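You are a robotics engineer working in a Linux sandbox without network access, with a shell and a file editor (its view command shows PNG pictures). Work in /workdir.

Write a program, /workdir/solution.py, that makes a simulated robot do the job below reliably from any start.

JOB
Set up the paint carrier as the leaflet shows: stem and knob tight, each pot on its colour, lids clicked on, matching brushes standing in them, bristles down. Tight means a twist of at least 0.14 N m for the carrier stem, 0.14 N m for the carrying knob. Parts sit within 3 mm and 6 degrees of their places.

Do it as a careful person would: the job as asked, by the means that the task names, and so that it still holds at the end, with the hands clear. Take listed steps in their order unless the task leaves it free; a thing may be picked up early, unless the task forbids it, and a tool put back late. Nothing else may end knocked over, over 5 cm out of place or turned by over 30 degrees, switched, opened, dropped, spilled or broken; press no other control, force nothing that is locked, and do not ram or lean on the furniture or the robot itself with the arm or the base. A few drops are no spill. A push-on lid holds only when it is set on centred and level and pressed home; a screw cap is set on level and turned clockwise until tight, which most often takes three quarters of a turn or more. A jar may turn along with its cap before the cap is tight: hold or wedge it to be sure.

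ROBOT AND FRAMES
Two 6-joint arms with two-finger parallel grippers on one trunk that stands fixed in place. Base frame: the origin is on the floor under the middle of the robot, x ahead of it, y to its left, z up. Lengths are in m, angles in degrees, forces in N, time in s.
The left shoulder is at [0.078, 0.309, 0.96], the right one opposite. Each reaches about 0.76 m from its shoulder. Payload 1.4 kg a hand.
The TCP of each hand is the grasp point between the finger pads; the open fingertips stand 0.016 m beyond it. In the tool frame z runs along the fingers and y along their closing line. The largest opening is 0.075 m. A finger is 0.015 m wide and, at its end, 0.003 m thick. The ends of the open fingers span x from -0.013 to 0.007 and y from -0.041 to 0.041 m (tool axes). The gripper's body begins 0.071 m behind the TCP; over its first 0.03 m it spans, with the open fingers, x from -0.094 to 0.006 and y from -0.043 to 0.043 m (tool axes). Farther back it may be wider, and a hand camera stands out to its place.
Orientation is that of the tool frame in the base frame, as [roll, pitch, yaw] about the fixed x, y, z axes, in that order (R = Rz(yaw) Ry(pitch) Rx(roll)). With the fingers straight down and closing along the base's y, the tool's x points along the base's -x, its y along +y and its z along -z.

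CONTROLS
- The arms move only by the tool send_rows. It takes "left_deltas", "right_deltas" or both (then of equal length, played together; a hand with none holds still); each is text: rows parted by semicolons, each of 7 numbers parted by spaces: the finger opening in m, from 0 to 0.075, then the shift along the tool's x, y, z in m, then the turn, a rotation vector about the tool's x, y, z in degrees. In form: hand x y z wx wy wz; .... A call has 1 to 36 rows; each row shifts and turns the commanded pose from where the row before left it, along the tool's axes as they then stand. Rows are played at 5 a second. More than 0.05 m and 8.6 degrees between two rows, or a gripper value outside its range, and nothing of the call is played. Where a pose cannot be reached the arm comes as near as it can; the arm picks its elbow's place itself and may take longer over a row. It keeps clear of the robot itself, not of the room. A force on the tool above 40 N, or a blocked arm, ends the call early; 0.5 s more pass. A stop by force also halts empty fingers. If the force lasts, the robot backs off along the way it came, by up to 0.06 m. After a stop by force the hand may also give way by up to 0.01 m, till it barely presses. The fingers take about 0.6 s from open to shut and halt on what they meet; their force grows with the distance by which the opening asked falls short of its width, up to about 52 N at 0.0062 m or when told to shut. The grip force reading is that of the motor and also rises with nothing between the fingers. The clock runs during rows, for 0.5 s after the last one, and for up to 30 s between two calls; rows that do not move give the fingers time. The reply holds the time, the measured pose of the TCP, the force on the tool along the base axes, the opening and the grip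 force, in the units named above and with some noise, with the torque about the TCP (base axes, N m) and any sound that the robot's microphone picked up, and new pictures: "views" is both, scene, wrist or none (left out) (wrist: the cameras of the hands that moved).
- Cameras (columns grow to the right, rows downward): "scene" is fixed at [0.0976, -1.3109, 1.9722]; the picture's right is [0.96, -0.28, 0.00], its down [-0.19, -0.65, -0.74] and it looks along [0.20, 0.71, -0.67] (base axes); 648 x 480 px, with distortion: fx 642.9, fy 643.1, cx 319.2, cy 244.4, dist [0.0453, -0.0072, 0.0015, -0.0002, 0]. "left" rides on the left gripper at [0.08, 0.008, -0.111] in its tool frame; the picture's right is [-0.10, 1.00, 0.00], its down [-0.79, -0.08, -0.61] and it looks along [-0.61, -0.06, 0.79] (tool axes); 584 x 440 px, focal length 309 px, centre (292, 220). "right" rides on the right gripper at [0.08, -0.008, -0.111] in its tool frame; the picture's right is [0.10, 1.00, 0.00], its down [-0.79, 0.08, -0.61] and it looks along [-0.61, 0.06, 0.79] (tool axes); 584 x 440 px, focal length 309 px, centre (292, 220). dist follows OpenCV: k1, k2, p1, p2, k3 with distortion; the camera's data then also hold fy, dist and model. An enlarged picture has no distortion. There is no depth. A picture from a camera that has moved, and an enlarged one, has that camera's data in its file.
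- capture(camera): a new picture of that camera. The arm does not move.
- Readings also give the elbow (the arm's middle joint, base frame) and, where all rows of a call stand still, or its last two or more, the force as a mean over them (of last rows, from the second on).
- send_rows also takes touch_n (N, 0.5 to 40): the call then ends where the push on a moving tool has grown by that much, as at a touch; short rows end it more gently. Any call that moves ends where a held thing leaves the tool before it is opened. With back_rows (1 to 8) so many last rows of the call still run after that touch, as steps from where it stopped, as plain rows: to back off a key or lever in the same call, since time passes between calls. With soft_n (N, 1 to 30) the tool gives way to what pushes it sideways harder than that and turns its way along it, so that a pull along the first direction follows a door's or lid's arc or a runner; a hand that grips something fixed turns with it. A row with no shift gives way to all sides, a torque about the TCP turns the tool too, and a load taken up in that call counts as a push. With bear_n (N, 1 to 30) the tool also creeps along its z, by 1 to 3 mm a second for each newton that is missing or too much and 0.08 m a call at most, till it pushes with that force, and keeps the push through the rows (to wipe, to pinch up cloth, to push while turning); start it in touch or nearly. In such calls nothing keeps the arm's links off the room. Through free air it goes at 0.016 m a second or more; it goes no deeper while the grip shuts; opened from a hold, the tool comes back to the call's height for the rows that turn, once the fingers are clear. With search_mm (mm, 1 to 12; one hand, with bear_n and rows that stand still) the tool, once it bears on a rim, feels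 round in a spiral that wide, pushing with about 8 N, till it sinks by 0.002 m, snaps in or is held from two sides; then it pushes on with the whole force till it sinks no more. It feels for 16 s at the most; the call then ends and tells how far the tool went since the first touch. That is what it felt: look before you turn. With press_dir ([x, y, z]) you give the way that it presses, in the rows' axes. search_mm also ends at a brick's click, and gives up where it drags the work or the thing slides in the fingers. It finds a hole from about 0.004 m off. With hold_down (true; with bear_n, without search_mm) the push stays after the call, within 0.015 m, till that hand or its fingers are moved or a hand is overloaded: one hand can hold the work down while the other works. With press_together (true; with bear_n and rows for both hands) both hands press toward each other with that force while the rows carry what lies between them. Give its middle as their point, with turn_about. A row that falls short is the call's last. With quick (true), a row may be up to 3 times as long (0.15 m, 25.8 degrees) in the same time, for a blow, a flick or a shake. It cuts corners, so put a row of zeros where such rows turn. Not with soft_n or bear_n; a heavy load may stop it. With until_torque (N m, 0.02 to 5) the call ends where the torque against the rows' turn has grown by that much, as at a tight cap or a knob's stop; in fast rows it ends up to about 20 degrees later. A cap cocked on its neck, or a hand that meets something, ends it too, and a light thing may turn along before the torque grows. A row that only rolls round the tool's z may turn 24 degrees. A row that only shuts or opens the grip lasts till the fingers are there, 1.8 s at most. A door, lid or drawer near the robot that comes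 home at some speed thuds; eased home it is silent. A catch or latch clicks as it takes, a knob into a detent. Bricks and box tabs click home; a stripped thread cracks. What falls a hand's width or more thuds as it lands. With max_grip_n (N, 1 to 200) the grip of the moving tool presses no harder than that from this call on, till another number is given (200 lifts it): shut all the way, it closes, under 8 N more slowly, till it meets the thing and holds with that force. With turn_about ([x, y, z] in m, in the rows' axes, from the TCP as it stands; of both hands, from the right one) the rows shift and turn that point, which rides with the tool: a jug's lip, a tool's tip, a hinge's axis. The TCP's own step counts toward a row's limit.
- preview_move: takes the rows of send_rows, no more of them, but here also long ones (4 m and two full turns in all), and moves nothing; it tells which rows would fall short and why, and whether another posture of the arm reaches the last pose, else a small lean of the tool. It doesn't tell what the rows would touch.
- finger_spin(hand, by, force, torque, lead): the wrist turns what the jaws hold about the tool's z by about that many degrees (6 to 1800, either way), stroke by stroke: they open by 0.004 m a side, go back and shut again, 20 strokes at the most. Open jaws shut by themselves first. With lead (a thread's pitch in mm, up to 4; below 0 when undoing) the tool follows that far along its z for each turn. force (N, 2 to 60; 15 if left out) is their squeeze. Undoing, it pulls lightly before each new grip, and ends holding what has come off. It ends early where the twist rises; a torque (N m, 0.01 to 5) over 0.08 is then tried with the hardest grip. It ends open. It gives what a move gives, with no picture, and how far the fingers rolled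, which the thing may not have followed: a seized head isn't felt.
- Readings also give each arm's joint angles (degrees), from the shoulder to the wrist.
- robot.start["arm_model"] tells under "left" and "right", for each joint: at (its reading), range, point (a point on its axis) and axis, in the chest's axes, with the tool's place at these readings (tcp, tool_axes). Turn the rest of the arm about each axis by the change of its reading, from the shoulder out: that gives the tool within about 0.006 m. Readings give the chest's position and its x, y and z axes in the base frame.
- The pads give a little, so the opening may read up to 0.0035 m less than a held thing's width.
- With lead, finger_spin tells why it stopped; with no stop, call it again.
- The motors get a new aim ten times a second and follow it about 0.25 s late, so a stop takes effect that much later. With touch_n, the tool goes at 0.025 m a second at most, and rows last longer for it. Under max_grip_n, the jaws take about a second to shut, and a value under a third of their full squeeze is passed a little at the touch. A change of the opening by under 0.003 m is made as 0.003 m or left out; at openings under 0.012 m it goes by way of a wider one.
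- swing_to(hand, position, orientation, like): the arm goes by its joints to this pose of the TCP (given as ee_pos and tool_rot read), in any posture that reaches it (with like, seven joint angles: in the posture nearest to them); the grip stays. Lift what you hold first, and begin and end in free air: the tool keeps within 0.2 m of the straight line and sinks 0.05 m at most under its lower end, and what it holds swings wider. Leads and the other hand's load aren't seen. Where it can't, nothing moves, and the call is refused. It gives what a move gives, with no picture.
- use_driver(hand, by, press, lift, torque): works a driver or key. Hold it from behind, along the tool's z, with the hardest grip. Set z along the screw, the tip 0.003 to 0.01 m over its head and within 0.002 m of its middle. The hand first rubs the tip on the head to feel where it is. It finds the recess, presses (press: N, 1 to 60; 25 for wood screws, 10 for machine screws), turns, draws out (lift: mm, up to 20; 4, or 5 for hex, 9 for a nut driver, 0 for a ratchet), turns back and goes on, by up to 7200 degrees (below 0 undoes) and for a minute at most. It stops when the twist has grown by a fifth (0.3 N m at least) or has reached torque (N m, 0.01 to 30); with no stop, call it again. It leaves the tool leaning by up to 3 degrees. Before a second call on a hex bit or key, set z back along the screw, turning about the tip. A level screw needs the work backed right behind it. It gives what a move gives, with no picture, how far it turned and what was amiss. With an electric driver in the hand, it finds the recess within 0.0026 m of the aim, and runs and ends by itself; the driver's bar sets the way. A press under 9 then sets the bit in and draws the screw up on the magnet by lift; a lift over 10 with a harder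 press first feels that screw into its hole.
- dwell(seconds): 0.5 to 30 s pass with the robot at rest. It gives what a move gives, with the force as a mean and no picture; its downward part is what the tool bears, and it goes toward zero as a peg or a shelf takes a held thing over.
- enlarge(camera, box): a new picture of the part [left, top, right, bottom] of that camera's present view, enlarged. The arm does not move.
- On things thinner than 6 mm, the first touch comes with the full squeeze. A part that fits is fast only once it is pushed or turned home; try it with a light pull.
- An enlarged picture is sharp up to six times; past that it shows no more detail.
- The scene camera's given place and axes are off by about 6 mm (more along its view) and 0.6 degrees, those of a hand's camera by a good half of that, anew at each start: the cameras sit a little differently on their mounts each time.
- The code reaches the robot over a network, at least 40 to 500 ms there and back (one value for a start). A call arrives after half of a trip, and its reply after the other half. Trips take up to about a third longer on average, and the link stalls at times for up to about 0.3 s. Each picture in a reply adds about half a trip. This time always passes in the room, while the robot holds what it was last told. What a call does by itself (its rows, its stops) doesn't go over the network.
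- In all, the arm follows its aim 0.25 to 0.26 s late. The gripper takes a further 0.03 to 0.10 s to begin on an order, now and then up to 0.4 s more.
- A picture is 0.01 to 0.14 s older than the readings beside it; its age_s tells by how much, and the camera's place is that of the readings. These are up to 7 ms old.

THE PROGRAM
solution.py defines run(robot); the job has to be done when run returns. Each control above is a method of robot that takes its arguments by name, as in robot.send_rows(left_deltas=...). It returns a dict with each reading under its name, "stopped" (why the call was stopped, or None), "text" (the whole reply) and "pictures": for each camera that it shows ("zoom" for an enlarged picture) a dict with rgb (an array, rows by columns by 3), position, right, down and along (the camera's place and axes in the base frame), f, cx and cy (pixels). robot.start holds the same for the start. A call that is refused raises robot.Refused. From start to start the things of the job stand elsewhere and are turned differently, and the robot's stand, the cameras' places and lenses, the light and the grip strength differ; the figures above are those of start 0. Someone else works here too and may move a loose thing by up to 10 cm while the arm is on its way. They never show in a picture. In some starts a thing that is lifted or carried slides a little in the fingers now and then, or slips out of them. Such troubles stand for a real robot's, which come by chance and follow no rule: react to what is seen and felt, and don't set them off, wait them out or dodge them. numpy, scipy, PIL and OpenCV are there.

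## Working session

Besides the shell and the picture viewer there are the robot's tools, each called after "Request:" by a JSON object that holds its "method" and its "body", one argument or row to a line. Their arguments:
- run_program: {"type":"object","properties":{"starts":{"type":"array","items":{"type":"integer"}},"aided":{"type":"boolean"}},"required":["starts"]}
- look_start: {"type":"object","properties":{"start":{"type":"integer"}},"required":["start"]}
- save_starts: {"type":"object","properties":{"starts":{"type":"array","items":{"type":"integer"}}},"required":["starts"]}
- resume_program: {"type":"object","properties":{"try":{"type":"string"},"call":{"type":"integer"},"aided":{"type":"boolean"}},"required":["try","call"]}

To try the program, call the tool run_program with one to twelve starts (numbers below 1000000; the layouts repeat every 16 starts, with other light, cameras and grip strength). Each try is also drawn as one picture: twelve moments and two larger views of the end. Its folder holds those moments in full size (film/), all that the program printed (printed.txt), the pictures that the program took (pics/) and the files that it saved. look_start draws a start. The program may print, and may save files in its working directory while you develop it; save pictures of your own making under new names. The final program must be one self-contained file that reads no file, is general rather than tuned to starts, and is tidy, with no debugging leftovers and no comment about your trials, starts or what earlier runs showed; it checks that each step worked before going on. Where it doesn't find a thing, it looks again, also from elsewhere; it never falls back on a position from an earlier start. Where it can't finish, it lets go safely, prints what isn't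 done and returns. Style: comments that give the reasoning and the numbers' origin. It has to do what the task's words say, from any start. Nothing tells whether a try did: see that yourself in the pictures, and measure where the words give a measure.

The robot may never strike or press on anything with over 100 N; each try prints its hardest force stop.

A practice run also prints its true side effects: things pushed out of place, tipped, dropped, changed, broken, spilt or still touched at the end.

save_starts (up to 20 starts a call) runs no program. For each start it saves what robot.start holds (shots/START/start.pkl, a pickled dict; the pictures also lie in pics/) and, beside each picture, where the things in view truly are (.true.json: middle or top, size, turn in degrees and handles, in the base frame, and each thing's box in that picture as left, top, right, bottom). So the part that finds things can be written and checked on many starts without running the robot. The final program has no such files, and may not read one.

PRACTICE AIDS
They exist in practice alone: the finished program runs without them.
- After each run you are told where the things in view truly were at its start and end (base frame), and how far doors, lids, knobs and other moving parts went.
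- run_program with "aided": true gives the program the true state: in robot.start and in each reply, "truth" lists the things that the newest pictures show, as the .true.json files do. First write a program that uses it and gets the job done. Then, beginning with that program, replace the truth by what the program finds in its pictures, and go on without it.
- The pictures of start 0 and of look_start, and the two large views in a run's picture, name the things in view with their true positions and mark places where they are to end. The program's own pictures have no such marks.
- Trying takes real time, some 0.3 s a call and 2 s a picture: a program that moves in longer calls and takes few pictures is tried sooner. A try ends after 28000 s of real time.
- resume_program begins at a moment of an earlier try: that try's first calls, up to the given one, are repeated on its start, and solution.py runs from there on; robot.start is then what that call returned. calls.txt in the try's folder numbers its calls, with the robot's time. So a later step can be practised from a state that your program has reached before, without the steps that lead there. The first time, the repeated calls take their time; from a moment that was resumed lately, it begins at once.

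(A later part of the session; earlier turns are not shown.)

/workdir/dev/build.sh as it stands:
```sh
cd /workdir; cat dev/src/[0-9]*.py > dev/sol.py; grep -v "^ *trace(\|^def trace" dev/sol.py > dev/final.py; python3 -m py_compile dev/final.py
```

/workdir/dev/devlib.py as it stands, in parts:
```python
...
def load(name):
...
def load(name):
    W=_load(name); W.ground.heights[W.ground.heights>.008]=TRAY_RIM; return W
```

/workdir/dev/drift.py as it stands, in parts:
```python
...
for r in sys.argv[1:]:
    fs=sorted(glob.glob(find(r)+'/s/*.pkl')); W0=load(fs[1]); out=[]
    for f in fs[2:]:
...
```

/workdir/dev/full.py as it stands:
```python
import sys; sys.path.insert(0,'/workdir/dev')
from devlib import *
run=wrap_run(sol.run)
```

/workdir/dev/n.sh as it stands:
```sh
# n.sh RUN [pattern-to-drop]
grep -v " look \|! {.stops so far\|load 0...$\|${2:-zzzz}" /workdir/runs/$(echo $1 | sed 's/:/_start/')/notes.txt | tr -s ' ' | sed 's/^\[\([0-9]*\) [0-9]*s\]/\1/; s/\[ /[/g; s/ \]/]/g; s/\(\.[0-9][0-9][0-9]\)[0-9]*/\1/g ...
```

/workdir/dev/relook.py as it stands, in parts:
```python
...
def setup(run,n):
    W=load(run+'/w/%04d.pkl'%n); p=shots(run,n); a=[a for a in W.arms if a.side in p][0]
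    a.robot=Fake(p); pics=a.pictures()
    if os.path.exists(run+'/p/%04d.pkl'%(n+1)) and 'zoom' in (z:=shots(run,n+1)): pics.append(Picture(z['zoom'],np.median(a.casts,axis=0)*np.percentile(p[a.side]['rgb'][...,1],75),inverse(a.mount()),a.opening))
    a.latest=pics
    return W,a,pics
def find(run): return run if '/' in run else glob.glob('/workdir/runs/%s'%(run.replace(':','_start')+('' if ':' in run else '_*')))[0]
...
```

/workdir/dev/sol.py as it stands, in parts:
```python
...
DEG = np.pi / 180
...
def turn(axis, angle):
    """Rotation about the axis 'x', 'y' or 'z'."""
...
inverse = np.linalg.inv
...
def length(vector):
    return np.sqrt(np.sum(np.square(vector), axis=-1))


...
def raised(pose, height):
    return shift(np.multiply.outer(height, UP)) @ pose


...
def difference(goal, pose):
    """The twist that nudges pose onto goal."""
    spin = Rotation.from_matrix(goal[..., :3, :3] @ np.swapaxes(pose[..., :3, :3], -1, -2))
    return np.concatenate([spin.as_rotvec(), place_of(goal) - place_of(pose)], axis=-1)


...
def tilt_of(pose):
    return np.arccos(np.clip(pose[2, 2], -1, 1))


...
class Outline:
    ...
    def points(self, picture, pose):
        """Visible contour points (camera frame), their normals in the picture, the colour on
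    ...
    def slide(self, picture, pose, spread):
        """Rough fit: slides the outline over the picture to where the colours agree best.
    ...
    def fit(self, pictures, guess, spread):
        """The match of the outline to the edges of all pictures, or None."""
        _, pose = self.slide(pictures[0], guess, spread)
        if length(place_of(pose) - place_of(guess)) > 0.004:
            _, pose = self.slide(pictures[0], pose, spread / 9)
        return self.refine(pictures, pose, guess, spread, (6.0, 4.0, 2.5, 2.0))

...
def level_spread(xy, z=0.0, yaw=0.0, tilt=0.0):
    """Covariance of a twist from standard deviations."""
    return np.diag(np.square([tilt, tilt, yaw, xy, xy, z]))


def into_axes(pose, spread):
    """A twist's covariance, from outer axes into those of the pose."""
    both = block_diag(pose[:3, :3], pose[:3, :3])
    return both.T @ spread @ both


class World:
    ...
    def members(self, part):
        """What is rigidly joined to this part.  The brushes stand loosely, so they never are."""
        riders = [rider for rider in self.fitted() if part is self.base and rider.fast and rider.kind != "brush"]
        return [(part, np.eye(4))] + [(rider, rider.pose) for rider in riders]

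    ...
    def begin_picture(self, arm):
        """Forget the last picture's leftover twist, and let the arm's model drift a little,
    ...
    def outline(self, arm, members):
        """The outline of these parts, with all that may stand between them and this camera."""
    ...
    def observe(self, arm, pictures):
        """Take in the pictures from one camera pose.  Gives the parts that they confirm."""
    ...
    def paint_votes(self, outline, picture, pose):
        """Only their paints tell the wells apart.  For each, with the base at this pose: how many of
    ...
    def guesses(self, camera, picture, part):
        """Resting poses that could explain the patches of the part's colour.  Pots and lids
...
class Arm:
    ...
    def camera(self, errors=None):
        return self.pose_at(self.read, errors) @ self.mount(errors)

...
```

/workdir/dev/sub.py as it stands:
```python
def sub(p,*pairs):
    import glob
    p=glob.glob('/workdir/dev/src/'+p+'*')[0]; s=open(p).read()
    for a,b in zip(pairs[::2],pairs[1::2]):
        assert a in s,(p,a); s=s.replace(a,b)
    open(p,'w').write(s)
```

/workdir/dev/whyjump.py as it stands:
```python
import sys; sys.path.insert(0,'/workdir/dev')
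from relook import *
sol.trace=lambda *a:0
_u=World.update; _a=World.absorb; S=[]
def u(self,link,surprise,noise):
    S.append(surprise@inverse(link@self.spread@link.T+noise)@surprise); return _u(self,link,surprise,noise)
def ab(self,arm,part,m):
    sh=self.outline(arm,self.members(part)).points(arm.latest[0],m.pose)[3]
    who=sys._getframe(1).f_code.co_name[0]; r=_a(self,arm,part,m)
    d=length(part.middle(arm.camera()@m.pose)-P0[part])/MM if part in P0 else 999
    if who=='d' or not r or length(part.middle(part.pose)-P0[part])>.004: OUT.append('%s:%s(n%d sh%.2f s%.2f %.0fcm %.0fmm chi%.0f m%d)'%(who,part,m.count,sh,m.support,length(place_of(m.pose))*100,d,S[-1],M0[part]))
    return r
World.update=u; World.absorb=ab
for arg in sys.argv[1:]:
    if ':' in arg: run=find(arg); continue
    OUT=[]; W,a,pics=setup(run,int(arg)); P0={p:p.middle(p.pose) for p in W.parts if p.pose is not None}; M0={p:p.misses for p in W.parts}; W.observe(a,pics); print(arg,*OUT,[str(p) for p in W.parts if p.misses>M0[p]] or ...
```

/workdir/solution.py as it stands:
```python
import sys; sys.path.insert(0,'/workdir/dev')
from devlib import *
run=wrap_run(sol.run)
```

View /workdir/dev/m.png

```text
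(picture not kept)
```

```bash
cd /workdir; cat > dev/first.py <<'E'
import sys; sys.path.insert(0,'/workdir/dev')
from relook import *
sol.trace=lambda *a:0
ims=[]
for arg in sys.argv[1:]:
    if ':' in arg: run=find(arg); continue
    W,a,pics=setup(run,int(arg)); W.begin_picture(a); pic=pics[0]; cam=a.camera(); o=W.outline(a,W.members(W.base))
    L=load(sorted(glob.glob(run+'/s/*.pkl'))[2]); La=[x for x in L.arms if x.side==a.side][0]; La.read,La.weight,La.slack=a.read,a.weight,a.slack
    true=inverse(La.camera())@L.base.pose
    print(arg,'true base in prior frame: z %.0f tilt %.1f'%((cam@true)[2,3]/MM,tilt_of(cam@true)/DEG))
    blind=np.sqrt(np.diag(W.spread)[W.slot[a.side]][FOOT][-1]); spread=into_axes(cam,level_spread(0.004+0.15*.104,0.002+blind,6*DEG,1.5*DEG+2*blind))
    G=list(W.guesses(cam,pic,W.base)); slid=sorted((o.slide(pic,inverse(cam)@p,spread) for p in G),key=lambda i:-i[0])
    print(len(G),[round(float(s[0]),2) for s in slid[:8]])
    for _,p in slid[:3]:
        p=max(p@turn('z',np.arange(0,360,72)*DEG),key=lambda t:W.paint_votes(o,pic,t).sum()); m=o.fit([pic],p,spread)
        print('  ',difference(cam@p,cam@true)/np.repeat([DEG,MM],3),m and (round(m.support,2),difference(cam@m.pose,cam@true)/np.repeat([DEG,MM],3)))
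    m=o.fit([pic],true,spread); print('  from truth',m.support)
E
python3 dev/first.py 044:217 2 4 044:215 2 044:220 2 4 044:216 2 044:222 2 043:204 2
```

```text
2 true base in prior frame: z -23 tilt 6.5
30 [0.3, 0.29, 0.29, 0.28, 0.28, 0.28, 0.27, 0.27]
   [  3.87  -5.11  14.44 -32.66 -24.21  28.21] (np.float64(0.27), array([  9.38,  -5.56,  14.36, -29.83, -22.44,  23.92]))
   [  3.29  -5.48   2.44 -32.66 -24.2   28.19] (np.float64(0.25), array([ 10.3 ,  -7.58,   4.22, -24.09, -17.59,  15.11]))
   [  1.99  -6.19 -21.49 -37.17 -18.58  26.89] (np.float64(0.27), array([  2.99,  -9.45, -21.73, -25.1 , -11.9 ,  14.74]))
  from truth 0.9935691318327974
4 true base in prior frame: z -17 tilt 6.2
30 [0.35, 0.33, 0.32, 0.32, 0.32, 0.32, 0.31, 0.31]
   [  4.16  -4.45  -9.53 -32.46 -14.27  21.35] (np.float64(0.33), array([  5.72,  -2.88,  -8.56, -30.23, -14.31,  18.8 ]))
   [  5.06  -3.51  14.52 -33.96 -16.9   19.01] (np.float64(0.3), array([  5.79,  -1.97,  13.75, -35.05, -15.57,  23.19]))
   [  4.64  -4.01   2.54 -33.94 -16.89  19.  ] (np.float64(0.29), array([  4.99,  -3.42,   3.01, -26.17, -11.66,  15.05]))
  from truth 0.9833887043189369Traceback (most recent call last):
  File "/workdir/dev/first.py", line 7, in <module>
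    W,a,pics=setup(run,int(arg)); W.begin_picture(a); pic=pics[0]; cam=a.camera(); o=W.outline(a,W.members(W.base))
             ~~~~~^^^^^^^^^^^^^^
  File "/workdir/dev/relook.py", line 9, in setup
    W=load(run+'/w/%04d.pkl'%n); p=shots(run,n); a=[a for a in W.arms if a.side in p][0]
  File "/workdir/dev/devlib.py", line 126, in load
    W=_load(name); W.ground.heights[W.ground.heights>.008]=TRAY_RIM; return W
  File "/workdir/dev/devlib.py", line 41, in load
    b=open(name,'rb').read(); W=pickle.loads(zlib.decompress(b) if b[0]==0x78 else b); W.ground.points=Ground().points
      ~~~~^^^^^^^^^^^
FileNotFoundError: [Errno 2] No such file or directory: '/workdir/runs/044_start215/w/0002.pkl'
```

```bash
cd /workdir; cat > dev/first2.py <<'E'
# first discovery under randomly drawn arm errors
import sys; sys.path.insert(0,'/workdir/dev')
from relook import *
sol.trace=lambda *a:0
rng=np.random.default_rng(0); R=collections.Counter(); t=time.time(); bad=[]; K=float(sys.argv[1]); second=len(sys.argv)>2
for run in sorted(glob.glob('/workdir/runs/044_*')):
    L=load(sorted(glob.glob(run+'/s/*.pkl'))[2]); k=0
    for f in sorted(glob.glob(run+'/w/*.pkl'))[:60]:
        W,a,pics=setup(run,int(f[-8:-4]))
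        if k>=4 or len(W.sought)>1: break
        if a.side!=('left' if second else 'right'): continue
        La=[x for x in L.arms if x.side==a.side][0]; La.read,La.weight,La.slack=a.read,a.weight,a.slack; true=inverse(La.camera())@L.base.pose
        if W.outline(a,W.members(W.base)).points(pics[0],true)[3]<.7: continue
        k+=1
        if k==1: W0=load(f)
        for rep in range(2):
            N=copy.deepcopy(W0) if second else World(); W.errors,W.spread,W.base.state,W.base.pose,W.base.misses=N.errors,N.spread,N.base.state,N.base.pose,0
            W.errors[a.side]=L.errors[a.side]+K*rng.normal(size=29)*np.sqrt(np.diag(W.spread)[W.slot[a.side]]); W.errors[a.side][MOUNT]=L.errors[a.side][MOUNT]
            P=a.camera()@true; seen=W.observe(a,pics)
            d=difference(inverse(a.camera())@W.base.pose,true) if seen else None
            r='no' if not seen else 'ok' if length(d[3:])<.006 and length(d[:3])<2*DEG else 'BAD'; R[r]+=1
            if r!='ok': bad.append('%s z%.0f t%.0f'%(r,P[2,3]/MM,tilt_of(P)/DEG))
print(R,'%.0fs'%(time.time()-t)); print(bad[:30])
E
python3 dev/first2.py 1 & python3 dev/first2.py 1 left; wait
```

```text
Counter({'ok': 88, 'no': 6, 'BAD': 2}) 26s
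['no z35 t6', 'BAD z61 t8', 'no z-20 t5', 'BAD z-40 t8', 'no z9 t6', 'no z42 t4', 'no z-9 t3', 'no z28 t3']
Counter({'no': 62, 'ok': 34}) 64s
['no z39 t5', 'no z-21 t5', 'no z-4 t3', 'no z5 t5', 'no z-45 t4', 'no z60 t3', 'no z-13 t5', 'no z-23 t4', 'no z1 t2', 'no z-12 t2', 'no z-25 t3', 'no z-22 t2', 'no z-32 t3', 'no z31 t4', 'no z-5 t7', 'no z-1 t3', 'no z-9 t2', 'no z13 t5', 'no z30 t6', 'no z51 t5', 'no z-22 t4', 'no z-41 t4', 'no z60 t6', 'no z-31 t5', 'no z-10 t3', 'no z-10 t3', 'no z-44 t4', 'no z-10 t3', 'no z-21 t2', 'no z-25 t7']
```

```bash
cd /workdir; cat > /tmp/e.py <<'E'
import sys; sys.path.insert(0,'/workdir/dev')
from sub import sub
sub('30','''        slid = sorted((outline.slide(picture, inverse(camera) @ pose, spread)
                       for pose in self.guesses(camera, picture, part)), key=lambda item: -item[0])
''','''        # Till its arm is calibrated, a camera may be some centimetres higher or lower than it seems.
        cameras = raised(camera, [0.0] if arm.calibrated else [-0.04, -0.02, 0.0, 0.02, 0.04])
        slid = sorted((outline.slide(picture, inverse(eye) @ pose, spread)
                       for eye in cameras for pose in self.guesses(eye, picture, part)), key=lambda item: -item[0])
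''')
E
python3 /tmp/e.py; sh dev/build.sh; python3 dev/first2.py 1
cat > /tmp/e.py <<'E'
import sys; sys.path.insert(0,'/workdir/dev')
from sub import sub
sub('30','''        matches = [outline.fit([picture], pose, spread) for pose in poses]
''','''        matches = [outline.fit([picture], pose, spread, rough=not arm.calibrated) for pose in poses]
''','''guess @ turn("z", 5 * DEG * step), spread)
''','''guess @ turn("z", 5 * DEG * step), spread, rough=not arm.calibrated)
''')
sub('20','''    def fit(self, pictures, guess, spread):
        """The match of the outline to the edges of all pictures, or None."""
''','''    def fit(self, pictures, guess, spread, rough=False):
        """The match of the outline to the edges of all pictures, or None.  A rough guess
        may be off in size and shape, too, so its edges are first sought farther away."""
''','''spread, (6.0, 4.0, 2.5, 2.0))''','''spread, rough * (16.0, 16.0, 12.0, 9.0) + (6.0, 4.0, 2.5, 2.0))''')
E
python3 /tmp/e.py; sh dev/build.sh; python3 dev/first2.py 1 >/tmp/a & python3 dev/first2.py 1 left >/tmp/b; wait; cat /tmp/a /tmp/b
```

```text
Counter({'ok': 76, 'no': 20}) 233s
['no z-45 t4', 'no z27 t2', 'no z-32 t3', 'no z27 t2', 'no z13 t5', 'no z30 t6', 'no z51 t5', 'no z-41 t4', 'no z-46 t1', 'no z-38 t1', 'no z-44 t2', 'no z-25 t2', 'no z13 t6', 'no z62 t3', 'no z6 t3', 'no z45 t2', 'no z-81 t8', 'no z-6 t4', 'no z60 t4', 'no z-25 t5']
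Counter({'ok': 93, 'no': 3}) 229s
['no z-44 t2', 'no z-25 t2', 'no z-81 t8']
Counter({'ok': 92, 'BAD': 2, 'no': 2}) 24s
['BAD z61 t8', 'BAD z-40 t8', 'no z-9 t3', 'no z28 t3']
```

```bash
cd /workdir; python3 - <<'E'
import pickle
L=pickle.load(open('runs/044_start220/log.pkl','rb'))
for n in (197,198,199,894,895,896): print(n,L[n][2].get('time'),L[n][2].get('right_opening'),L[n][2].get('right_grasp_force'))
E
for s in 200 213 217 219; do sh dev/n.sh 044:$s "lower\|line_up\|gauge" | grep -B3 -A2 "SETBACK the [ls]" | cut -c1-110; done
```

```text
197 342.6 0.0601 0.1
198 348.2 0.0468 33.9
199 349.8 0.0468 33.4
894 1417.3 0.0248 0.1
895 1418.5 0.0173 22.5
896 1420.1 0.0173 22.4
69 MOVE 0.0 stem left None lean 10 turn 0.0 None
73 SETBACK the stem is not seen where it was
76 MOVE 2.1 stem left None lean 30 turn 0.0 None
86 load 0.96 [0.74 -0.2 -0.04 -0.22 0.14 -1.18]
360 held [0.35 1.27 0.18 0.27 0.26 -1.19] 0.047
375 in [0.5 0.38 -0.21] 0.9
377 MOVE 4.2 red pot left 0 lean 45 turn 0.0 None
382 SETBACK the left hand has no room or reach for this grip on the red pot
383 MOVE 5.9 green pot left 2 lean 0 turn 119.999 None
394 MOVE 2.7 green pot left 2 lean 0 turn 0.0 None
469 MOVE 3.7 yellow pot left 1 lean 15 turn 0.0 None
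480 load 0.85 [-1.06 0.31 0.08 0.37 2.22 0.61]
480 held [-0.19 -1.09 -0.12 -2.16 0.16 -0.89] 0.047
480 SETBACK the left hand has no room or reach for this grip on the yellow pot
495 MOVE 5.7 yellow pot right 1 lean 55 turn 0.0 None
510 held [0.8 -0.93 0.53 -0.7 -0.54 0.31] 0.046
67 MOVE 0.1 stem left None lean 20 turn 0.0 None
78 load 0.88 [-1.17 0.14 0.11 -0.11 -13.02 5.71]
78 held [-0.07 -1.18 -0. 6.8 0.58 12.45] 0.026
78 SETBACK the left hand has no room or reach for this grip on the stem
93 MOVE 2.8 stem left None lean 40 turn 0.0 None
103 held [0.12 0.44 -0.21 0.37 0.1 -0.74] 0.026
```

```bash
cd /workdir; awk 'length>120{print FILENAME":"FNR": "length}' dev/final.py; cmp solution.py dev/full.py; python3 dev/whyjump.py 043:201 61 | tr ')' '\n' | grep -c brush
```

```text
4
```

Request:
{"method": "run_program", "body": {
  "starts": [217,219,223,224,225,226,227,228,229,230,231,232]
}}

```text
start 217: the program ran to its end; ended at 1933 s after 964 calls; force stops 0; side effects: none; picture: runs/045_start217/film.png
truly, at the start (base frame, m): carrier base middle [0.472, 0.01, 0.761], turned -79.0 degrees; red pot middle [0.561, 0.381, 0.771], turned 160.0 degrees; red stubby brush middle [0.545, -0.255, 0.756], turned -86.0 degrees; yellow pot middle [0.478, 0.221, 0.771], turned -92.0 degrees; yellow stubby brush middle [0.552, -0.351, 0.756], turned -86.0 degrees; green pot middle [0.7, 0.312, 0.767], turned 50.0 degrees; green stubby brush middle [0.542, -0.208, 0.756], turned -86.0 degrees; blue pot middle [0.484, 0.393, 0.771], turned -92.0 degrees; blue stubby brush middle [0.549, -0.303, 0.756], turned -86.0 degrees; purple pot middle [0.56, 0.207, 0.771], turned -7.0 degrees; purple stubby brush middle [0.556, -0.399, 0.756], turned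 -86.0 degrees; funnel lid middle [0.379, 0.397, 0.752], turned 88.0 degrees; funnel lid middle [0.376, 0.311, 0.752], turned 88.0 degrees; funnel lid middle [0.373, 0.225, 0.752], turned 88.0 degrees; funnel lid middle [0.382, -0.229, 0.752], turned 94.0 degrees; funnel lid middle [0.364, -0.32, 0.752], turned -53.0 degrees
truly, at the end (base frame, m): carrier base middle [0.474, 0.02, 0.761], turned -118.0 degrees; red pot middle [0.413, 0.051, 0.779], turned 75.0 degrees; red stubby brush middle [0.413, 0.051, 0.824], turned 104.0 degrees; yellow pot middle [0.425, -0.028, 0.779], turned -172.0 degrees; yellow stubby brush middle [0.426, -0.027, 0.824], turned 93.0 degrees; green pot middle [0.504, -0.041, 0.779], turned 117.0 degrees; green stubby brush middle [0.504, -0.041, 0.824], turned -180.0 degrees; blue pot middle [0.541, 0.03, 0.779], turned -121.0 degrees; blue stubby brush middle [0.542, 0.03, 0.824], turned -16.0 degrees; purple pot middle [0.485, 0.087, 0.779], turned -93.0 degrees; purple stubby brush middle [0.485, 0.087, 0.824], turned -28.0 degrees; funnel lid middle [0.425, -0.028, 0.801], turned 116.0 degrees; funnel lid middle [0.413, 0.051, 0.801], turned -157.0 degrees; funnel lid middle [0.485, 0.087, 0.801], turned 14.0 degrees; funnel lid middle [0.504, -0.041, 0.801], turned -164.0 degrees; funnel lid middle [0.541, 0.03, 0.801], turned 146.0 degrees
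The carrier is set up.

start 219: the program ran to its end; ended at 1584 s after 986 calls; force stops 0; side effects: none; picture: runs/045_start219/film.png
truly, at the start (base frame, m): carrier base middle [0.498, -0.008, 0.761], turned -105.0 degrees; red pot middle [0.558, 0.402, 0.771], turned 105.0 degrees; red stubby brush middle [0.554, -0.254, 0.756], turned -88.0 degrees; yellow pot middle [0.493, 0.231, 0.771], turned -89.0 degrees; yellow stubby brush middle [0.557, -0.35, 0.756], turned -88.0 degrees; green pot middle [0.562, 0.286, 0.771], turned -159.0 degrees; green stubby brush middle [0.552, -0.206, 0.756], turned -88.0 degrees; blue pot middle [0.489, 0.403, 0.771], turned -89.0 degrees; blue stubby brush middle [0.555, -0.302, 0.756], turned -88.0 degrees; purple pot middle [0.566, 0.21, 0.771], turned 14.0 degrees; purple stubby brush middle [0.559, -0.398, 0.756], turned -88.0 degrees; funnel lid middle [0.384, 0.4, 0.752], turned 91.0 degrees; funnel lid middle [0.386, 0.314, 0.752], turned 91.0 degrees; funnel lid middle [0.388, 0.229, 0.752], turned 91.0 degrees; funnel lid middle [0.391, -0.222, 0.752], turned 92.0 degrees; funnel lid middle [0.395, -0.308, 0.752], turned 92.0 degrees
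truly, at the end (base frame, m): carrier base middle [0.49, 0.023, 0.761], turned 154.0 degrees; red pot middle [0.52, 0.084, 0.779], turned -12.0 degrees; red stubby brush middle [0.52, 0.084, 0.824], turned -56.0 degrees; yellow pot middle [0.441, 0.07, 0.779], turned -160.0 degrees; yellow stubby brush middle [0.441, 0.07, 0.824], turned 75.0 degrees; green pot middle [0.429, -0.009, 0.779], turned -135.0 degrees; green stubby brush middle [0.43, -0.009, 0.824], turned 72.0 degrees; blue pot middle [0.501, -0.044, 0.779], turned -149.0 degrees; blue stubby brush middle [0.501, -0.043, 0.824], turned -166.0 degrees; purple pot middle [0.557, 0.014, 0.779], turned -1.0 degrees; purple stubby brush middle [0.557, 0.014, 0.824], turned -45.0 degrees; funnel lid middle [0.52, 0.084, 0.801], turned -39.0 degrees; funnel lid middle [0.429, -0.009, 0.801], turned 119.0 degrees; funnel lid middle [0.441, 0.07, 0.801], turned 61.0 degrees; funnel lid middle [0.501, -0.044, 0.801], turned -177.0 degrees; funnel lid middle [0.557, 0.014, 0.801], turned -149.0 degrees
The carrier is set up.

start 223: the program ran to its end; ended at 1721 s after 910 calls; force stops 0; side effects: none; picture: runs/045_start223/film.png
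truly, at the start (base frame, m): carrier base middle [0.426, -0.151, 0.761], turned -88.0 degrees; red pot middle [0.545, 0.226, 0.771], turned -90.0 degrees; red stubby brush middle [0.518, -0.411, 0.756], turned -95.0 degrees; yellow pot middle [0.44, 0.054, 0.771], turned -90.0 degrees; yellow stubby brush middle [0.51, -0.507, 0.756], turned -95.0 degrees; green pot middle [0.712, 0.177, 0.767], turned 43.0 degrees; green stubby brush middle [0.522, -0.363, 0.756], turned -95.0 degrees; blue pot middle [0.44, 0.226, 0.771], turned -90.0 degrees; blue stubby brush middle [0.514, -0.459, 0.756], turned -95.0 degrees; purple pot middle [0.55, 0.102, 0.771], turned 67.0 degrees; purple stubby brush middle [0.506, -0.555, 0.756], turned -95.0 degrees; funnel lid middle [0.335, 0.226, 0.752], turned 90.0 degrees; funnel lid middle [0.335, 0.14, 0.752], turned 90.0 degrees; funnel lid middle [0.335, 0.054, 0.752], turned 90.0 degrees; funnel lid middle [0.361, -0.36, 0.752], turned 85.0 degrees; funnel lid middle [0.354, -0.446, 0.752], turned 85.0 degrees
truly, at the end (base frame, m): carrier base middle [0.423, -0.146, 0.761], turned -148.0 degrees; red pot middle [0.386, -0.089, 0.779], turned -140.0 degrees; red stubby brush middle [0.386, -0.089, 0.824], turned -17.0 degrees; yellow pot middle [0.358, -0.163, 0.779], turned 98.0 degrees; yellow stubby brush middle [0.358, -0.163, 0.824], turned 123.0 degrees; green pot middle [0.419, -0.215, 0.779], turned -96.0 degrees; green stubby brush middle [0.418, -0.214, 0.824], turned 123.0 degrees; blue pot middle [0.486, -0.172, 0.779], turned 114.0 degrees; blue stubby brush middle [0.486, -0.171, 0.824], turned -177.0 degrees; purple pot middle [0.467, -0.094, 0.779], turned -45.0 degrees; purple stubby brush middle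 [0.467, -0.093, 0.824], turned -18.0 degrees; funnel lid middle [0.467, -0.094, 0.801], turned -20.0 degrees; funnel lid middle [0.386, -0.089, 0.801], turned -17.0 degrees; funnel lid middle [0.486, -0.172, 0.801], turned -22.0 degrees; funnel lid middle [0.419, -0.215, 0.801], turned 42.0 degrees; funnel lid middle [0.358, -0.163, 0.801], turned 124.0 degrees
The carrier is set up.

start 224: the program ran to its end; ended at 1636 s after 891 calls; force stops 0; side effects: none; picture: runs/045_start224/film.png
truly, at the start (base frame, m): carrier base middle [0.454, -0.054, 0.761], turned -156.0 degrees; red pot middle [0.629, 0.321, 0.771], turned 7.0 degrees; red stubby brush middle [0.546, -0.308, 0.756], turned -91.0 degrees; yellow pot middle [0.494, 0.157, 0.771], turned -90.0 degrees; yellow stubby brush middle [0.545, -0.404, 0.756], turned -91.0 degrees; green pot middle [0.599, 0.243, 0.771], turned -90.0 degrees; green stubby brush middle [0.547, -0.26, 0.756], turned -91.0 degrees; blue pot middle [0.494, 0.329, 0.771], turned -90.0 degrees; blue stubby brush middle [0.546, -0.356, 0.756], turned -91.0 degrees; purple pot middle [0.599, 0.157, 0.771], turned -90.0 degrees; purple stubby brush middle [0.544, -0.452, 0.756], turned -91.0 degrees; funnel lid middle [0.389, 0.329, 0.752], turned 90.0 degrees; funnel lid middle [0.389, 0.243, 0.752], turned 90.0 degrees; funnel lid middle [0.389, 0.157, 0.752], turned 90.0 degrees; funnel lid middle [0.386, -0.267, 0.752], turned 89.0 degrees; funnel lid middle [0.425, -0.367, 0.752], turned -161.0 degrees
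truly, at the end (base frame, m): carrier base middle [0.447, -0.045, 0.761], turned -131.0 degrees; red pot middle [0.395, 0.0, 0.779], turned -25.0 degrees; red stubby brush middle [0.396, 0.001, 0.824], turned 99.0 degrees; yellow pot middle [0.389, -0.08, 0.779], turned -158.0 degrees; yellow stubby brush middle [0.389, -0.08, 0.824], turned 90.0 degrees; green pot middle [0.462, -0.111, 0.779], turned 4.0 degrees; green stubby brush middle [0.462, -0.111, 0.824], turned -171.0 degrees; blue pot middle [0.515, -0.051, 0.779], turned -131.0 degrees; blue stubby brush middle [0.515, -0.051, 0.824], turned -40.0 degrees; purple pot middle [0.474, 0.018, 0.779], turned -152.0 degrees; purple stubby brush middle [0.474, 0.018, 0.824], turned -39.0 degrees; funnel lid middle [0.389, -0.08, 0.801], turned 114.0 degrees; funnel lid middle [0.462, -0.111, 0.801], turned -163.0 degrees; funnel lid middle [0.395, 0.0, 0.801], turned -16.0 degrees; funnel lid middle [0.474, 0.018, 0.801], turned -168.0 degrees; funnel lid middle [0.515, -0.051, 0.801], turned 34.0 degrees
The carrier is set up.

start 225: the program ran to its end; ended at 1546 s after 908 calls; force stops 0; side effects: none; picture: runs/045_start225/film.png
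truly, at the start (base frame, m): carrier base middle [0.414, -0.109, 0.761], turned 129.0 degrees; red pot middle [0.56, 0.34, 0.771], turned 179.0 degrees; red stubby brush middle [0.501, -0.362, 0.756], turned -90.0 degrees; yellow pot middle [0.433, 0.142, 0.771], turned -88.0 degrees; yellow stubby brush middle [0.501, -0.458, 0.756], turned -90.0 degrees; green pot middle [0.497, 0.235, 0.771], turned 29.0 degrees; green stubby brush middle [0.501, -0.314, 0.756], turned -90.0 degrees; blue pot middle [0.427, 0.314, 0.771], turned -88.0 degrees; blue stubby brush middle [0.501, -0.41, 0.756], turned -90.0 degrees; purple pot middle [0.513, 0.125, 0.771], turned -12.0 degrees; purple stubby brush middle [0.501, -0.506, 0.756], turned -90.0 degrees; funnel lid middle [0.322, 0.31, 0.752], turned 92.0 degrees; funnel lid middle [0.325, 0.224, 0.752], turned 92.0 degrees; funnel lid middle [0.328, 0.138, 0.752], turned 92.0 degrees; funnel lid middle [0.34, -0.324, 0.752], turned 90.0 degrees; funnel lid middle [0.34, -0.41, 0.752], turned 90.0 degrees
truly, at the end (base frame, m): carrier base middle [0.41, -0.105, 0.761], turned -6.0 degrees; red pot middle [0.402, -0.173, 0.779], turned -56.0 degrees; red stubby brush middle [0.403, -0.172, 0.824], turned 124.0 degrees; yellow pot middle [0.472, -0.133, 0.779], turned 94.0 degrees; yellow stubby brush middle [0.472, -0.133, 0.824], turned -176.0 degrees; green pot middle [0.455, -0.056, 0.779], turned 116.0 degrees; green stubby brush middle [0.455, -0.056, 0.824], turned -5.0 degrees; blue pot middle [0.376, -0.047, 0.779], turned 84.0 degrees; blue stubby brush middle [0.375, -0.047, 0.824], turned -16.0 degrees; purple pot middle [0.343, -0.119, 0.779], turned -76.0 degrees; purple stubby brush middle [0.344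, -0.119, 0.824], turned 124.0 degrees; funnel lid middle [0.455, -0.056, 0.801], turned -37.0 degrees; funnel lid middle [0.376, -0.047, 0.801], turned 49.0 degrees; funnel lid middle [0.343, -0.119, 0.801], turned 39.0 degrees; funnel lid middle [0.402, -0.173, 0.801], turned 40.0 degrees; funnel lid middle [0.472, -0.133, 0.801], turned 115.0 degrees
The carrier is set up.

start 226: the program ran to its end; ended at 1659 s after 926 calls; force stops 0; side effects: none; picture: runs/045_start226/film.png
truly, at the start (base frame, m): carrier base middle [0.471, -0.07, 0.761], turned -83.0 degrees; red pot middle [0.545, 0.326, 0.771], turned -90.0 degrees; red stubby brush middle [0.509, -0.311, 0.756], turned -87.0 degrees; yellow pot middle [0.44, 0.154, 0.771], turned -90.0 degrees; yellow stubby brush middle [0.515, -0.407, 0.756], turned -87.0 degrees; green pot middle [0.645, 0.169, 0.767], turned -123.0 degrees; green stubby brush middle [0.506, -0.263, 0.756], turned -87.0 degrees; blue pot middle [0.44, 0.326, 0.771], turned -90.0 degrees; blue stubby brush middle [0.512, -0.359, 0.756], turned -87.0 degrees; purple pot middle [0.661, 0.259, 0.767], turned 161.0 degrees; purple stubby brush middle [0.518, -0.455, 0.756], turned -87.0 degrees; funnel lid middle [0.335, 0.326, 0.752], turned 90.0 degrees; funnel lid middle [0.335, 0.24, 0.752], turned 90.0 degrees; funnel lid middle [0.335, 0.154, 0.752], turned 90.0 degrees; funnel lid middle [0.346, -0.282, 0.752], turned 93.0 degrees; funnel lid middle [0.351, -0.368, 0.752], turned 93.0 degrees
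truly, at the end (base frame, m): carrier base middle [0.466, -0.071, 0.761], turned 82.0 degrees; red pot middle [0.533, -0.08, 0.779], turned 79.0 degrees; red stubby brush middle [0.533, -0.079, 0.824], turned -177.0 degrees; yellow pot middle [0.496, -0.009, 0.779], turned 86.0 degrees; yellow stubby brush middle [0.495, -0.009, 0.824], turned 24.0 degrees; green pot middle [0.417, -0.024, 0.779], turned -37.0 degrees; green stubby brush middle [0.417, -0.024, 0.824], turned 12.0 degrees; blue pot middle [0.407, -0.104, 0.779], turned -31.0 degrees; blue stubby brush middle [0.406, -0.104, 0.824], turned 154.0 degrees; purple pot middle [0.479, -0.138, 0.779], turned -86.0 degrees; purple stubby brush middle [0.479, -0.138, 0.824], turned 154.0 degrees; funnel lid middle [0.479, -0.138, 0.801], turned -175.0 degrees; funnel lid middle [0.407, -0.104, 0.801], turned 26.0 degrees; funnel lid middle [0.533, -0.08, 0.801], turned -148.0 degrees; funnel lid middle [0.417, -0.024, 0.801], turned -95.0 degrees; funnel lid middle [0.496, -0.009, 0.801], turned -8.0 degrees
Setback: the lid is not seen between the fingers
The carrier is set up.

start 227: the program ran to its end; ended at 1789 s after 983 calls; force stops 0; side effects: none; picture: runs/045_start227/film.png
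truly, at the start (base frame, m): carrier base middle [0.483, -0.004, 0.761], turned -98.0 degrees; red pot middle [0.599, 0.399, 0.771], turned -124.0 degrees; red stubby brush middle [0.565, -0.281, 0.756], turned -97.0 degrees; yellow pot middle [0.478, 0.213, 0.771], turned -87.0 degrees; yellow stubby brush middle [0.553, -0.376, 0.756], turned -97.0 degrees; green pot middle [0.704, 0.303, 0.767], turned 53.0 degrees; green stubby brush middle [0.571, -0.233, 0.756], turned -97.0 degrees; blue pot middle [0.469, 0.385, 0.771], turned -87.0 degrees; blue stubby brush middle [0.559, -0.328, 0.756], turned -97.0 degrees; purple pot middle [0.593, 0.196, 0.771], turned 79.0 degrees; purple stubby brush middle [0.547, -0.424, 0.756], turned -97.0 degrees; funnel lid middle [0.364, 0.379, 0.752], turned 93.0 degrees; funnel lid middle [0.369, 0.293, 0.752], turned 93.0 degrees; funnel lid middle [0.373, 0.208, 0.752], turned 93.0 degrees; funnel lid middle [0.41, -0.223, 0.752], turned 83.0 degrees; funnel lid middle [0.411, -0.304, 0.752], turned 65.0 degrees
truly, at the end (base frame, m): carrier base middle [0.496, 0.021, 0.761], turned -95.0 degrees; red pot middle [0.428, 0.027, 0.779], turned -127.0 degrees; red stubby brush middle [0.428, 0.028, 0.824], turned 116.0 degrees; yellow pot middle [0.47, -0.041, 0.779], turned -166.0 degrees; yellow stubby brush middle [0.471, -0.041, 0.824], turned 105.0 degrees; green pot middle [0.547, -0.023, 0.779], turned 160.0 degrees; green stubby brush middle [0.547, -0.022, 0.824], turned -174.0 degrees; blue pot middle [0.555, 0.057, 0.779], turned 44.0 degrees; blue stubby brush middle [0.555, 0.057, 0.824], turned -15.0 degrees; purple pot middle [0.481, 0.088, 0.779], turned 28.0 degrees; purple stubby brush middle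 [0.481, 0.089, 0.824], turned -25.0 degrees; funnel lid middle [0.47, -0.041, 0.801], turned 153.0 degrees; funnel lid middle [0.481, 0.088, 0.801], turned 23.0 degrees; funnel lid middle [0.428, 0.027, 0.801], turned 119.0 degrees; funnel lid middle [0.555, 0.057, 0.801], turned -98.0 degrees; funnel lid middle [0.547, -0.023, 0.801], turned -161.0 degrees
The carrier is set up.

start 228: the program ran to its end; ended at 1599 s after 881 calls; force stops 0; side effects: none; picture: runs/045_start228/film.png
truly, at the start (base frame, m): carrier base middle [0.375, -0.043, 0.761], turned -179.0 degrees; red pot middle [0.448, 0.36, 0.771], turned -89.0 degrees; red stubby brush middle [0.421, -0.308, 0.756], turned -97.0 degrees; yellow pot middle [0.347, 0.185, 0.771], turned -89.0 degrees; yellow stubby brush middle [0.409, -0.404, 0.756], turned -97.0 degrees; green pot middle [0.413, 0.274, 0.771], turned 118.0 degrees; green stubby brush middle [0.427, -0.261, 0.756], turned -97.0 degrees; blue pot middle [0.343, 0.357, 0.771], turned -89.0 degrees; blue stubby brush middle [0.415, -0.356, 0.756], turned -97.0 degrees; purple pot middle [0.421, 0.19, 0.771], turned 161.0 degrees; purple stubby brush middle [0.403, -0.451, 0.756], turned -97.0 degrees; funnel lid middle [0.238, 0.355, 0.752], turned 91.0 degrees; funnel lid middle [0.24, 0.269, 0.752], turned 91.0 degrees; funnel lid middle [0.242, 0.183, 0.752], turned 91.0 degrees; funnel lid middle [0.266, -0.251, 0.752], turned 83.0 degrees; funnel lid middle [0.255, -0.336, 0.752], turned 83.0 degrees
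truly, at the end (base frame, m): carrier base middle [0.372, -0.047, 0.761], turned 20.0 degrees; red pot middle [0.396, -0.111, 0.779], turned 139.0 degrees; red stubby brush middle [0.397, -0.111, 0.824], turned 141.0 degrees; yellow pot middle [0.44, -0.044, 0.779], turned -23.0 degrees; yellow stubby brush middle [0.44, -0.044, 0.824], turned -160.0 degrees; green pot middle [0.391, 0.018, 0.779], turned 165.0 degrees; green stubby brush middle [0.392, 0.018, 0.824], turned 60.0 degrees; blue pot middle [0.316, -0.009, 0.779], turned 101.0 degrees; blue stubby brush middle [0.316, -0.01, 0.824], turned 131.0 degrees; purple pot middle [0.319, -0.089, 0.779], turned 4.0 degrees; purple stubby brush middle [0.318, -0.09, 0.824], turned 140.0 degrees; funnel lid middle [0.316, -0.009, 0.801], turned -8.0 degrees; funnel lid middle [0.44, -0.044, 0.801], turned 102.0 degrees; funnel lid middle [0.391, 0.018, 0.801], turned 46.0 degrees; funnel lid middle [0.319, -0.089, 0.801], turned 26.0 degrees; funnel lid middle [0.396, -0.111, 0.801], turned 126.0 degrees
The carrier is set up.

start 229: the program ran to its end; ended at 1897 s after 928 calls; force stops 0; side effects: none; picture: runs/045_start229/film.png
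truly, at the start (base frame, m): carrier base middle [0.467, 0.005, 0.761], turned -73.0 degrees; red pot middle [0.68, 0.43, 0.767], turned 14.0 degrees; red stubby brush middle [0.519, -0.282, 0.756], turned -96.0 degrees; yellow pot middle [0.44, 0.204, 0.771], turned -90.0 degrees; yellow stubby brush middle [0.509, -0.377, 0.756], turned -96.0 degrees; green pot middle [0.528, 0.305, 0.771], turned -178.0 degrees; green stubby brush middle [0.524, -0.234, 0.756], turned -96.0 degrees; blue pot middle [0.44, 0.376, 0.771], turned -90.0 degrees; blue stubby brush middle [0.514, -0.33, 0.756], turned -96.0 degrees; purple pot middle [0.725, 0.256, 0.767], turned -80.0 degrees; purple stubby brush middle [0.504, -0.425, 0.756], turned -96.0 degrees; funnel lid middle [0.335, 0.376, 0.752], turned 90.0 degrees; funnel lid middle [0.335, 0.29, 0.752], turned 90.0 degrees; funnel lid middle [0.335, 0.204, 0.752], turned 90.0 degrees; funnel lid middle [0.363, -0.227, 0.752], turned 84.0 degrees; funnel lid middle [0.34, -0.332, 0.752], turned -2.0 degrees
truly, at the end (base frame, m): carrier base middle [0.48, 0.018, 0.761], turned -71.0 degrees; red pot middle [0.415, -0.004, 0.779], turned -22.0 degrees; red stubby brush middle [0.415, -0.005, 0.824], turned 68.0 degrees; yellow pot middle [0.481, -0.049, 0.779], turned -91.0 degrees; yellow stubby brush middle [0.481, -0.048, 0.824], turned -160.0 degrees; green pot middle [0.545, -0.002, 0.779], turned -143.0 degrees; green stubby brush middle [0.545, -0.002, 0.824], turned -50.0 degrees; blue pot middle [0.519, 0.074, 0.779], turned -62.0 degrees; blue stubby brush middle [0.519, 0.074, 0.824], turned -61.0 degrees; purple pot middle [0.439, 0.072, 0.779], turned -81.0 degrees; purple stubby brush middle [0.439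, 0.072, 0.824], turned 80.0 degrees; funnel lid middle [0.481, -0.049, 0.801], turned 161.0 degrees; funnel lid middle [0.545, -0.002, 0.801], turned -107.0 degrees; funnel lid middle [0.415, -0.004, 0.801], turned -92.0 degrees; funnel lid middle [0.439, 0.072, 0.801], turned 22.0 degrees; funnel lid middle [0.519, 0.074, 0.801], turned -121.0 degrees
The carrier is set up.

start 230: the program ran to its end; ended at 1446 s after 895 calls; force stops 0; side effects: none; picture: runs/045_start230/film.png
truly, at the start (base frame, m): carrier base middle [0.387, -0.114, 0.761], turned -161.0 degrees; red pot middle [0.545, 0.276, 0.771], turned -90.0 degrees; red stubby brush middle [0.502, -0.361, 0.756], turned -86.0 degrees; yellow pot middle [0.44, 0.104, 0.771], turned -90.0 degrees; yellow stubby brush middle [0.508, -0.457, 0.756], turned -86.0 degrees; green pot middle [0.56, 0.093, 0.771], turned -61.0 degrees; green stubby brush middle [0.498, -0.313, 0.756], turned -86.0 degrees; blue pot middle [0.44, 0.276, 0.771], turned -90.0 degrees; blue stubby brush middle [0.505, -0.409, 0.756], turned -86.0 degrees; purple pot middle [0.729, 0.158, 0.767], turned 137.0 degrees; purple stubby brush middle [0.511, -0.505, 0.756], turned -86.0 degrees; funnel lid middle [0.335, 0.276, 0.752], turned 90.0 degrees; funnel lid middle [0.335, 0.19, 0.752], turned 90.0 degrees; funnel lid middle [0.335, 0.104, 0.752], turned 90.0 degrees; funnel lid middle [0.338, -0.334, 0.752], turned 94.0 degrees; funnel lid middle [0.325, -0.443, 0.752], turned -10.0 degrees
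truly, at the end (base frame, m): carrier base middle [0.382, -0.116, 0.761], turned 0.0 degrees; red pot middle [0.382, -0.184, 0.779], turned 4.0 degrees; red stubby brush middle [0.382, -0.184, 0.824], turned 150.0 degrees; yellow pot middle [0.446, -0.136, 0.779], turned -38.0 degrees; yellow stubby brush middle [0.447, -0.136, 0.824], turned -170.0 degrees; green pot middle [0.422, -0.061, 0.779], turned 86.0 degrees; green stubby brush middle [0.422, -0.062, 0.824], turned 10.0 degrees; blue pot middle [0.343, -0.061, 0.779], turned 94.0 degrees; blue stubby brush middle [0.343, -0.061, 0.824], turned 40.0 degrees; purple pot middle [0.317, -0.136, 0.779], turned 122.0 degrees; purple stubby brush middle [0.318, -0.136, 0.824], turned 160.0 degrees; funnel lid middle [0.343, -0.061, 0.801], turned 42.0 degrees; funnel lid middle [0.422, -0.061, 0.801], turned -24.0 degrees; funnel lid middle [0.317, -0.136, 0.801], turned 51.0 degrees; funnel lid middle [0.382, -0.184, 0.801], turned 45.0 degrees; funnel lid middle [0.446, -0.136, 0.801], turned 25.0 degrees
The carrier is set up.

start 231: the program ran to its end; ended at 1726 s after 934 calls; force stops 0; side effects: none; picture: runs/045_start231/film.png
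truly, at the start (base frame, m): carrier base middle [0.516, -0.099, 0.761], turned 21.0 degrees; red pot middle [0.587, 0.318, 0.771], turned 61.0 degrees; red stubby brush middle [0.577, -0.362, 0.756], turned -94.0 degrees; yellow pot middle [0.487, 0.124, 0.771], turned -90.0 degrees; yellow stubby brush middle [0.571, -0.457, 0.756], turned -94.0 degrees; green pot middle [0.544, 0.213, 0.771], turned 104.0 degrees; green stubby brush middle [0.581, -0.314, 0.756], turned -94.0 degrees; blue pot middle [0.488, 0.296, 0.771], turned -90.0 degrees; blue stubby brush middle [0.574, -0.409, 0.756], turned -94.0 degrees; purple pot middle [0.703, 0.178, 0.767], turned 111.0 degrees; purple stubby brush middle [0.567, -0.505, 0.756], turned -94.0 degrees; funnel lid middle [0.383, 0.296, 0.752], turned 90.0 degrees; funnel lid middle [0.382, 0.21, 0.752], turned 90.0 degrees; funnel lid middle [0.382, 0.124, 0.752], turned 90.0 degrees; funnel lid middle [0.419, -0.312, 0.752], turned 86.0 degrees; funnel lid middle [0.463, -0.419, 0.752], turned 87.0 degrees
truly, at the end (base frame, m): carrier base middle [0.503, -0.084, 0.761], turned -117.0 degrees; red pot middle [0.443, -0.054, 0.779], turned 54.0 degrees; red stubby brush middle [0.442, -0.053, 0.824], turned 103.0 degrees; yellow pot middle [0.455, -0.132, 0.779], turned -101.0 degrees; yellow stubby brush middle [0.456, -0.132, 0.824], turned 104.0 degrees; green pot middle [0.534, -0.144, 0.779], turned -139.0 degrees; green stubby brush middle [0.534, -0.145, 0.824], turned -176.0 degrees; blue pot middle [0.571, -0.074, 0.779], turned 91.0 degrees; blue stubby brush middle [0.571, -0.074, 0.824], turned -25.0 degrees; purple pot middle [0.514, -0.017, 0.779], turned 43.0 degrees; purple stubby brush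 middle [0.515, -0.017, 0.824], turned -36.0 degrees; funnel lid middle [0.534, -0.144, 0.801], turned -171.0 degrees; funnel lid middle [0.455, -0.132, 0.801], turned 177.0 degrees; funnel lid middle [0.443, -0.054, 0.801], turned -2.0 degrees; funnel lid middle [0.571, -0.074, 0.801], turned -77.0 degrees; funnel lid middle [0.514, -0.017, 0.801], turned -129.0 degrees
The carrier is set up.

start 232: the program ran to its end; ended at 1843 s after 898 calls; force stops 0; side effects: none; picture: runs/045_start232/film.png
truly, at the start (base frame, m): carrier base middle [0.271, -0.015, 0.761], turned 16.0 degrees; red pot middle [0.422, 0.41, 0.771], turned -86.0 degrees; red stubby brush middle [0.401, -0.262, 0.756], turned -90.0 degrees; yellow pot middle [0.329, 0.232, 0.771], turned -86.0 degrees; yellow stubby brush middle [0.401, -0.358, 0.756], turned -90.0 degrees; green pot middle [0.571, 0.265, 0.767], turned -136.0 degrees; green stubby brush middle [0.401, -0.214, 0.756], turned -90.0 degrees; blue pot middle [0.317, 0.403, 0.771], turned -86.0 degrees; blue stubby brush middle [0.401, -0.31, 0.756], turned -90.0 degrees; purple pot middle [0.553, 0.359, 0.767], turned 120.0 degrees; purple stubby brush middle [0.401, -0.406, 0.756], turned -90.0 degrees; funnel lid middle [0.213, 0.397, 0.752], turned 94.0 degrees; funnel lid middle [0.218, 0.311, 0.752], turned 94.0 degrees; funnel lid middle [0.224, 0.225, 0.752], turned 94.0 degrees; funnel lid middle [0.24, -0.224, 0.752], turned 90.0 degrees; funnel lid middle [0.23, -0.305, 0.752], turned 167.0 degrees
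truly, at the end (base frame, m): carrier base middle [0.267, -0.028, 0.761], turned -121.0 degrees; red pot middle [0.209, 0.006, 0.779], turned 85.0 degrees; red stubby brush middle [0.209, 0.006, 0.824], turned 10.0 degrees; yellow pot middle [0.216, -0.073, 0.779], turned 104.0 degrees; yellow stubby brush middle [0.217, -0.073, 0.824], turned 57.0 degrees; green pot middle [0.295, -0.091, 0.779], turned 128.0 degrees; green stubby brush middle [0.295, -0.09, 0.824], turned 150.0 degrees; blue pot middle [0.336, -0.023, 0.779], turned -160.0 degrees; blue stubby brush middle [0.336, -0.023, 0.824], turned -150.0 degrees; purple pot middle [0.283, 0.038, 0.779], turned 165.0 degrees; purple stubby brush middle [0.282, 0.037, 0.824], turned 9.0 degrees; funnel lid middle [0.216, -0.073, 0.801], turned -56.0 degrees; funnel lid middle [0.283, 0.038, 0.801], turned -170.0 degrees; funnel lid middle [0.209, 0.006, 0.801], turned -134.0 degrees; funnel lid middle [0.336, -0.023, 0.801], turned 85.0 degrees; funnel lid middle [0.295, -0.091, 0.801], turned 113.0 degrees
The carrier is set up.
```

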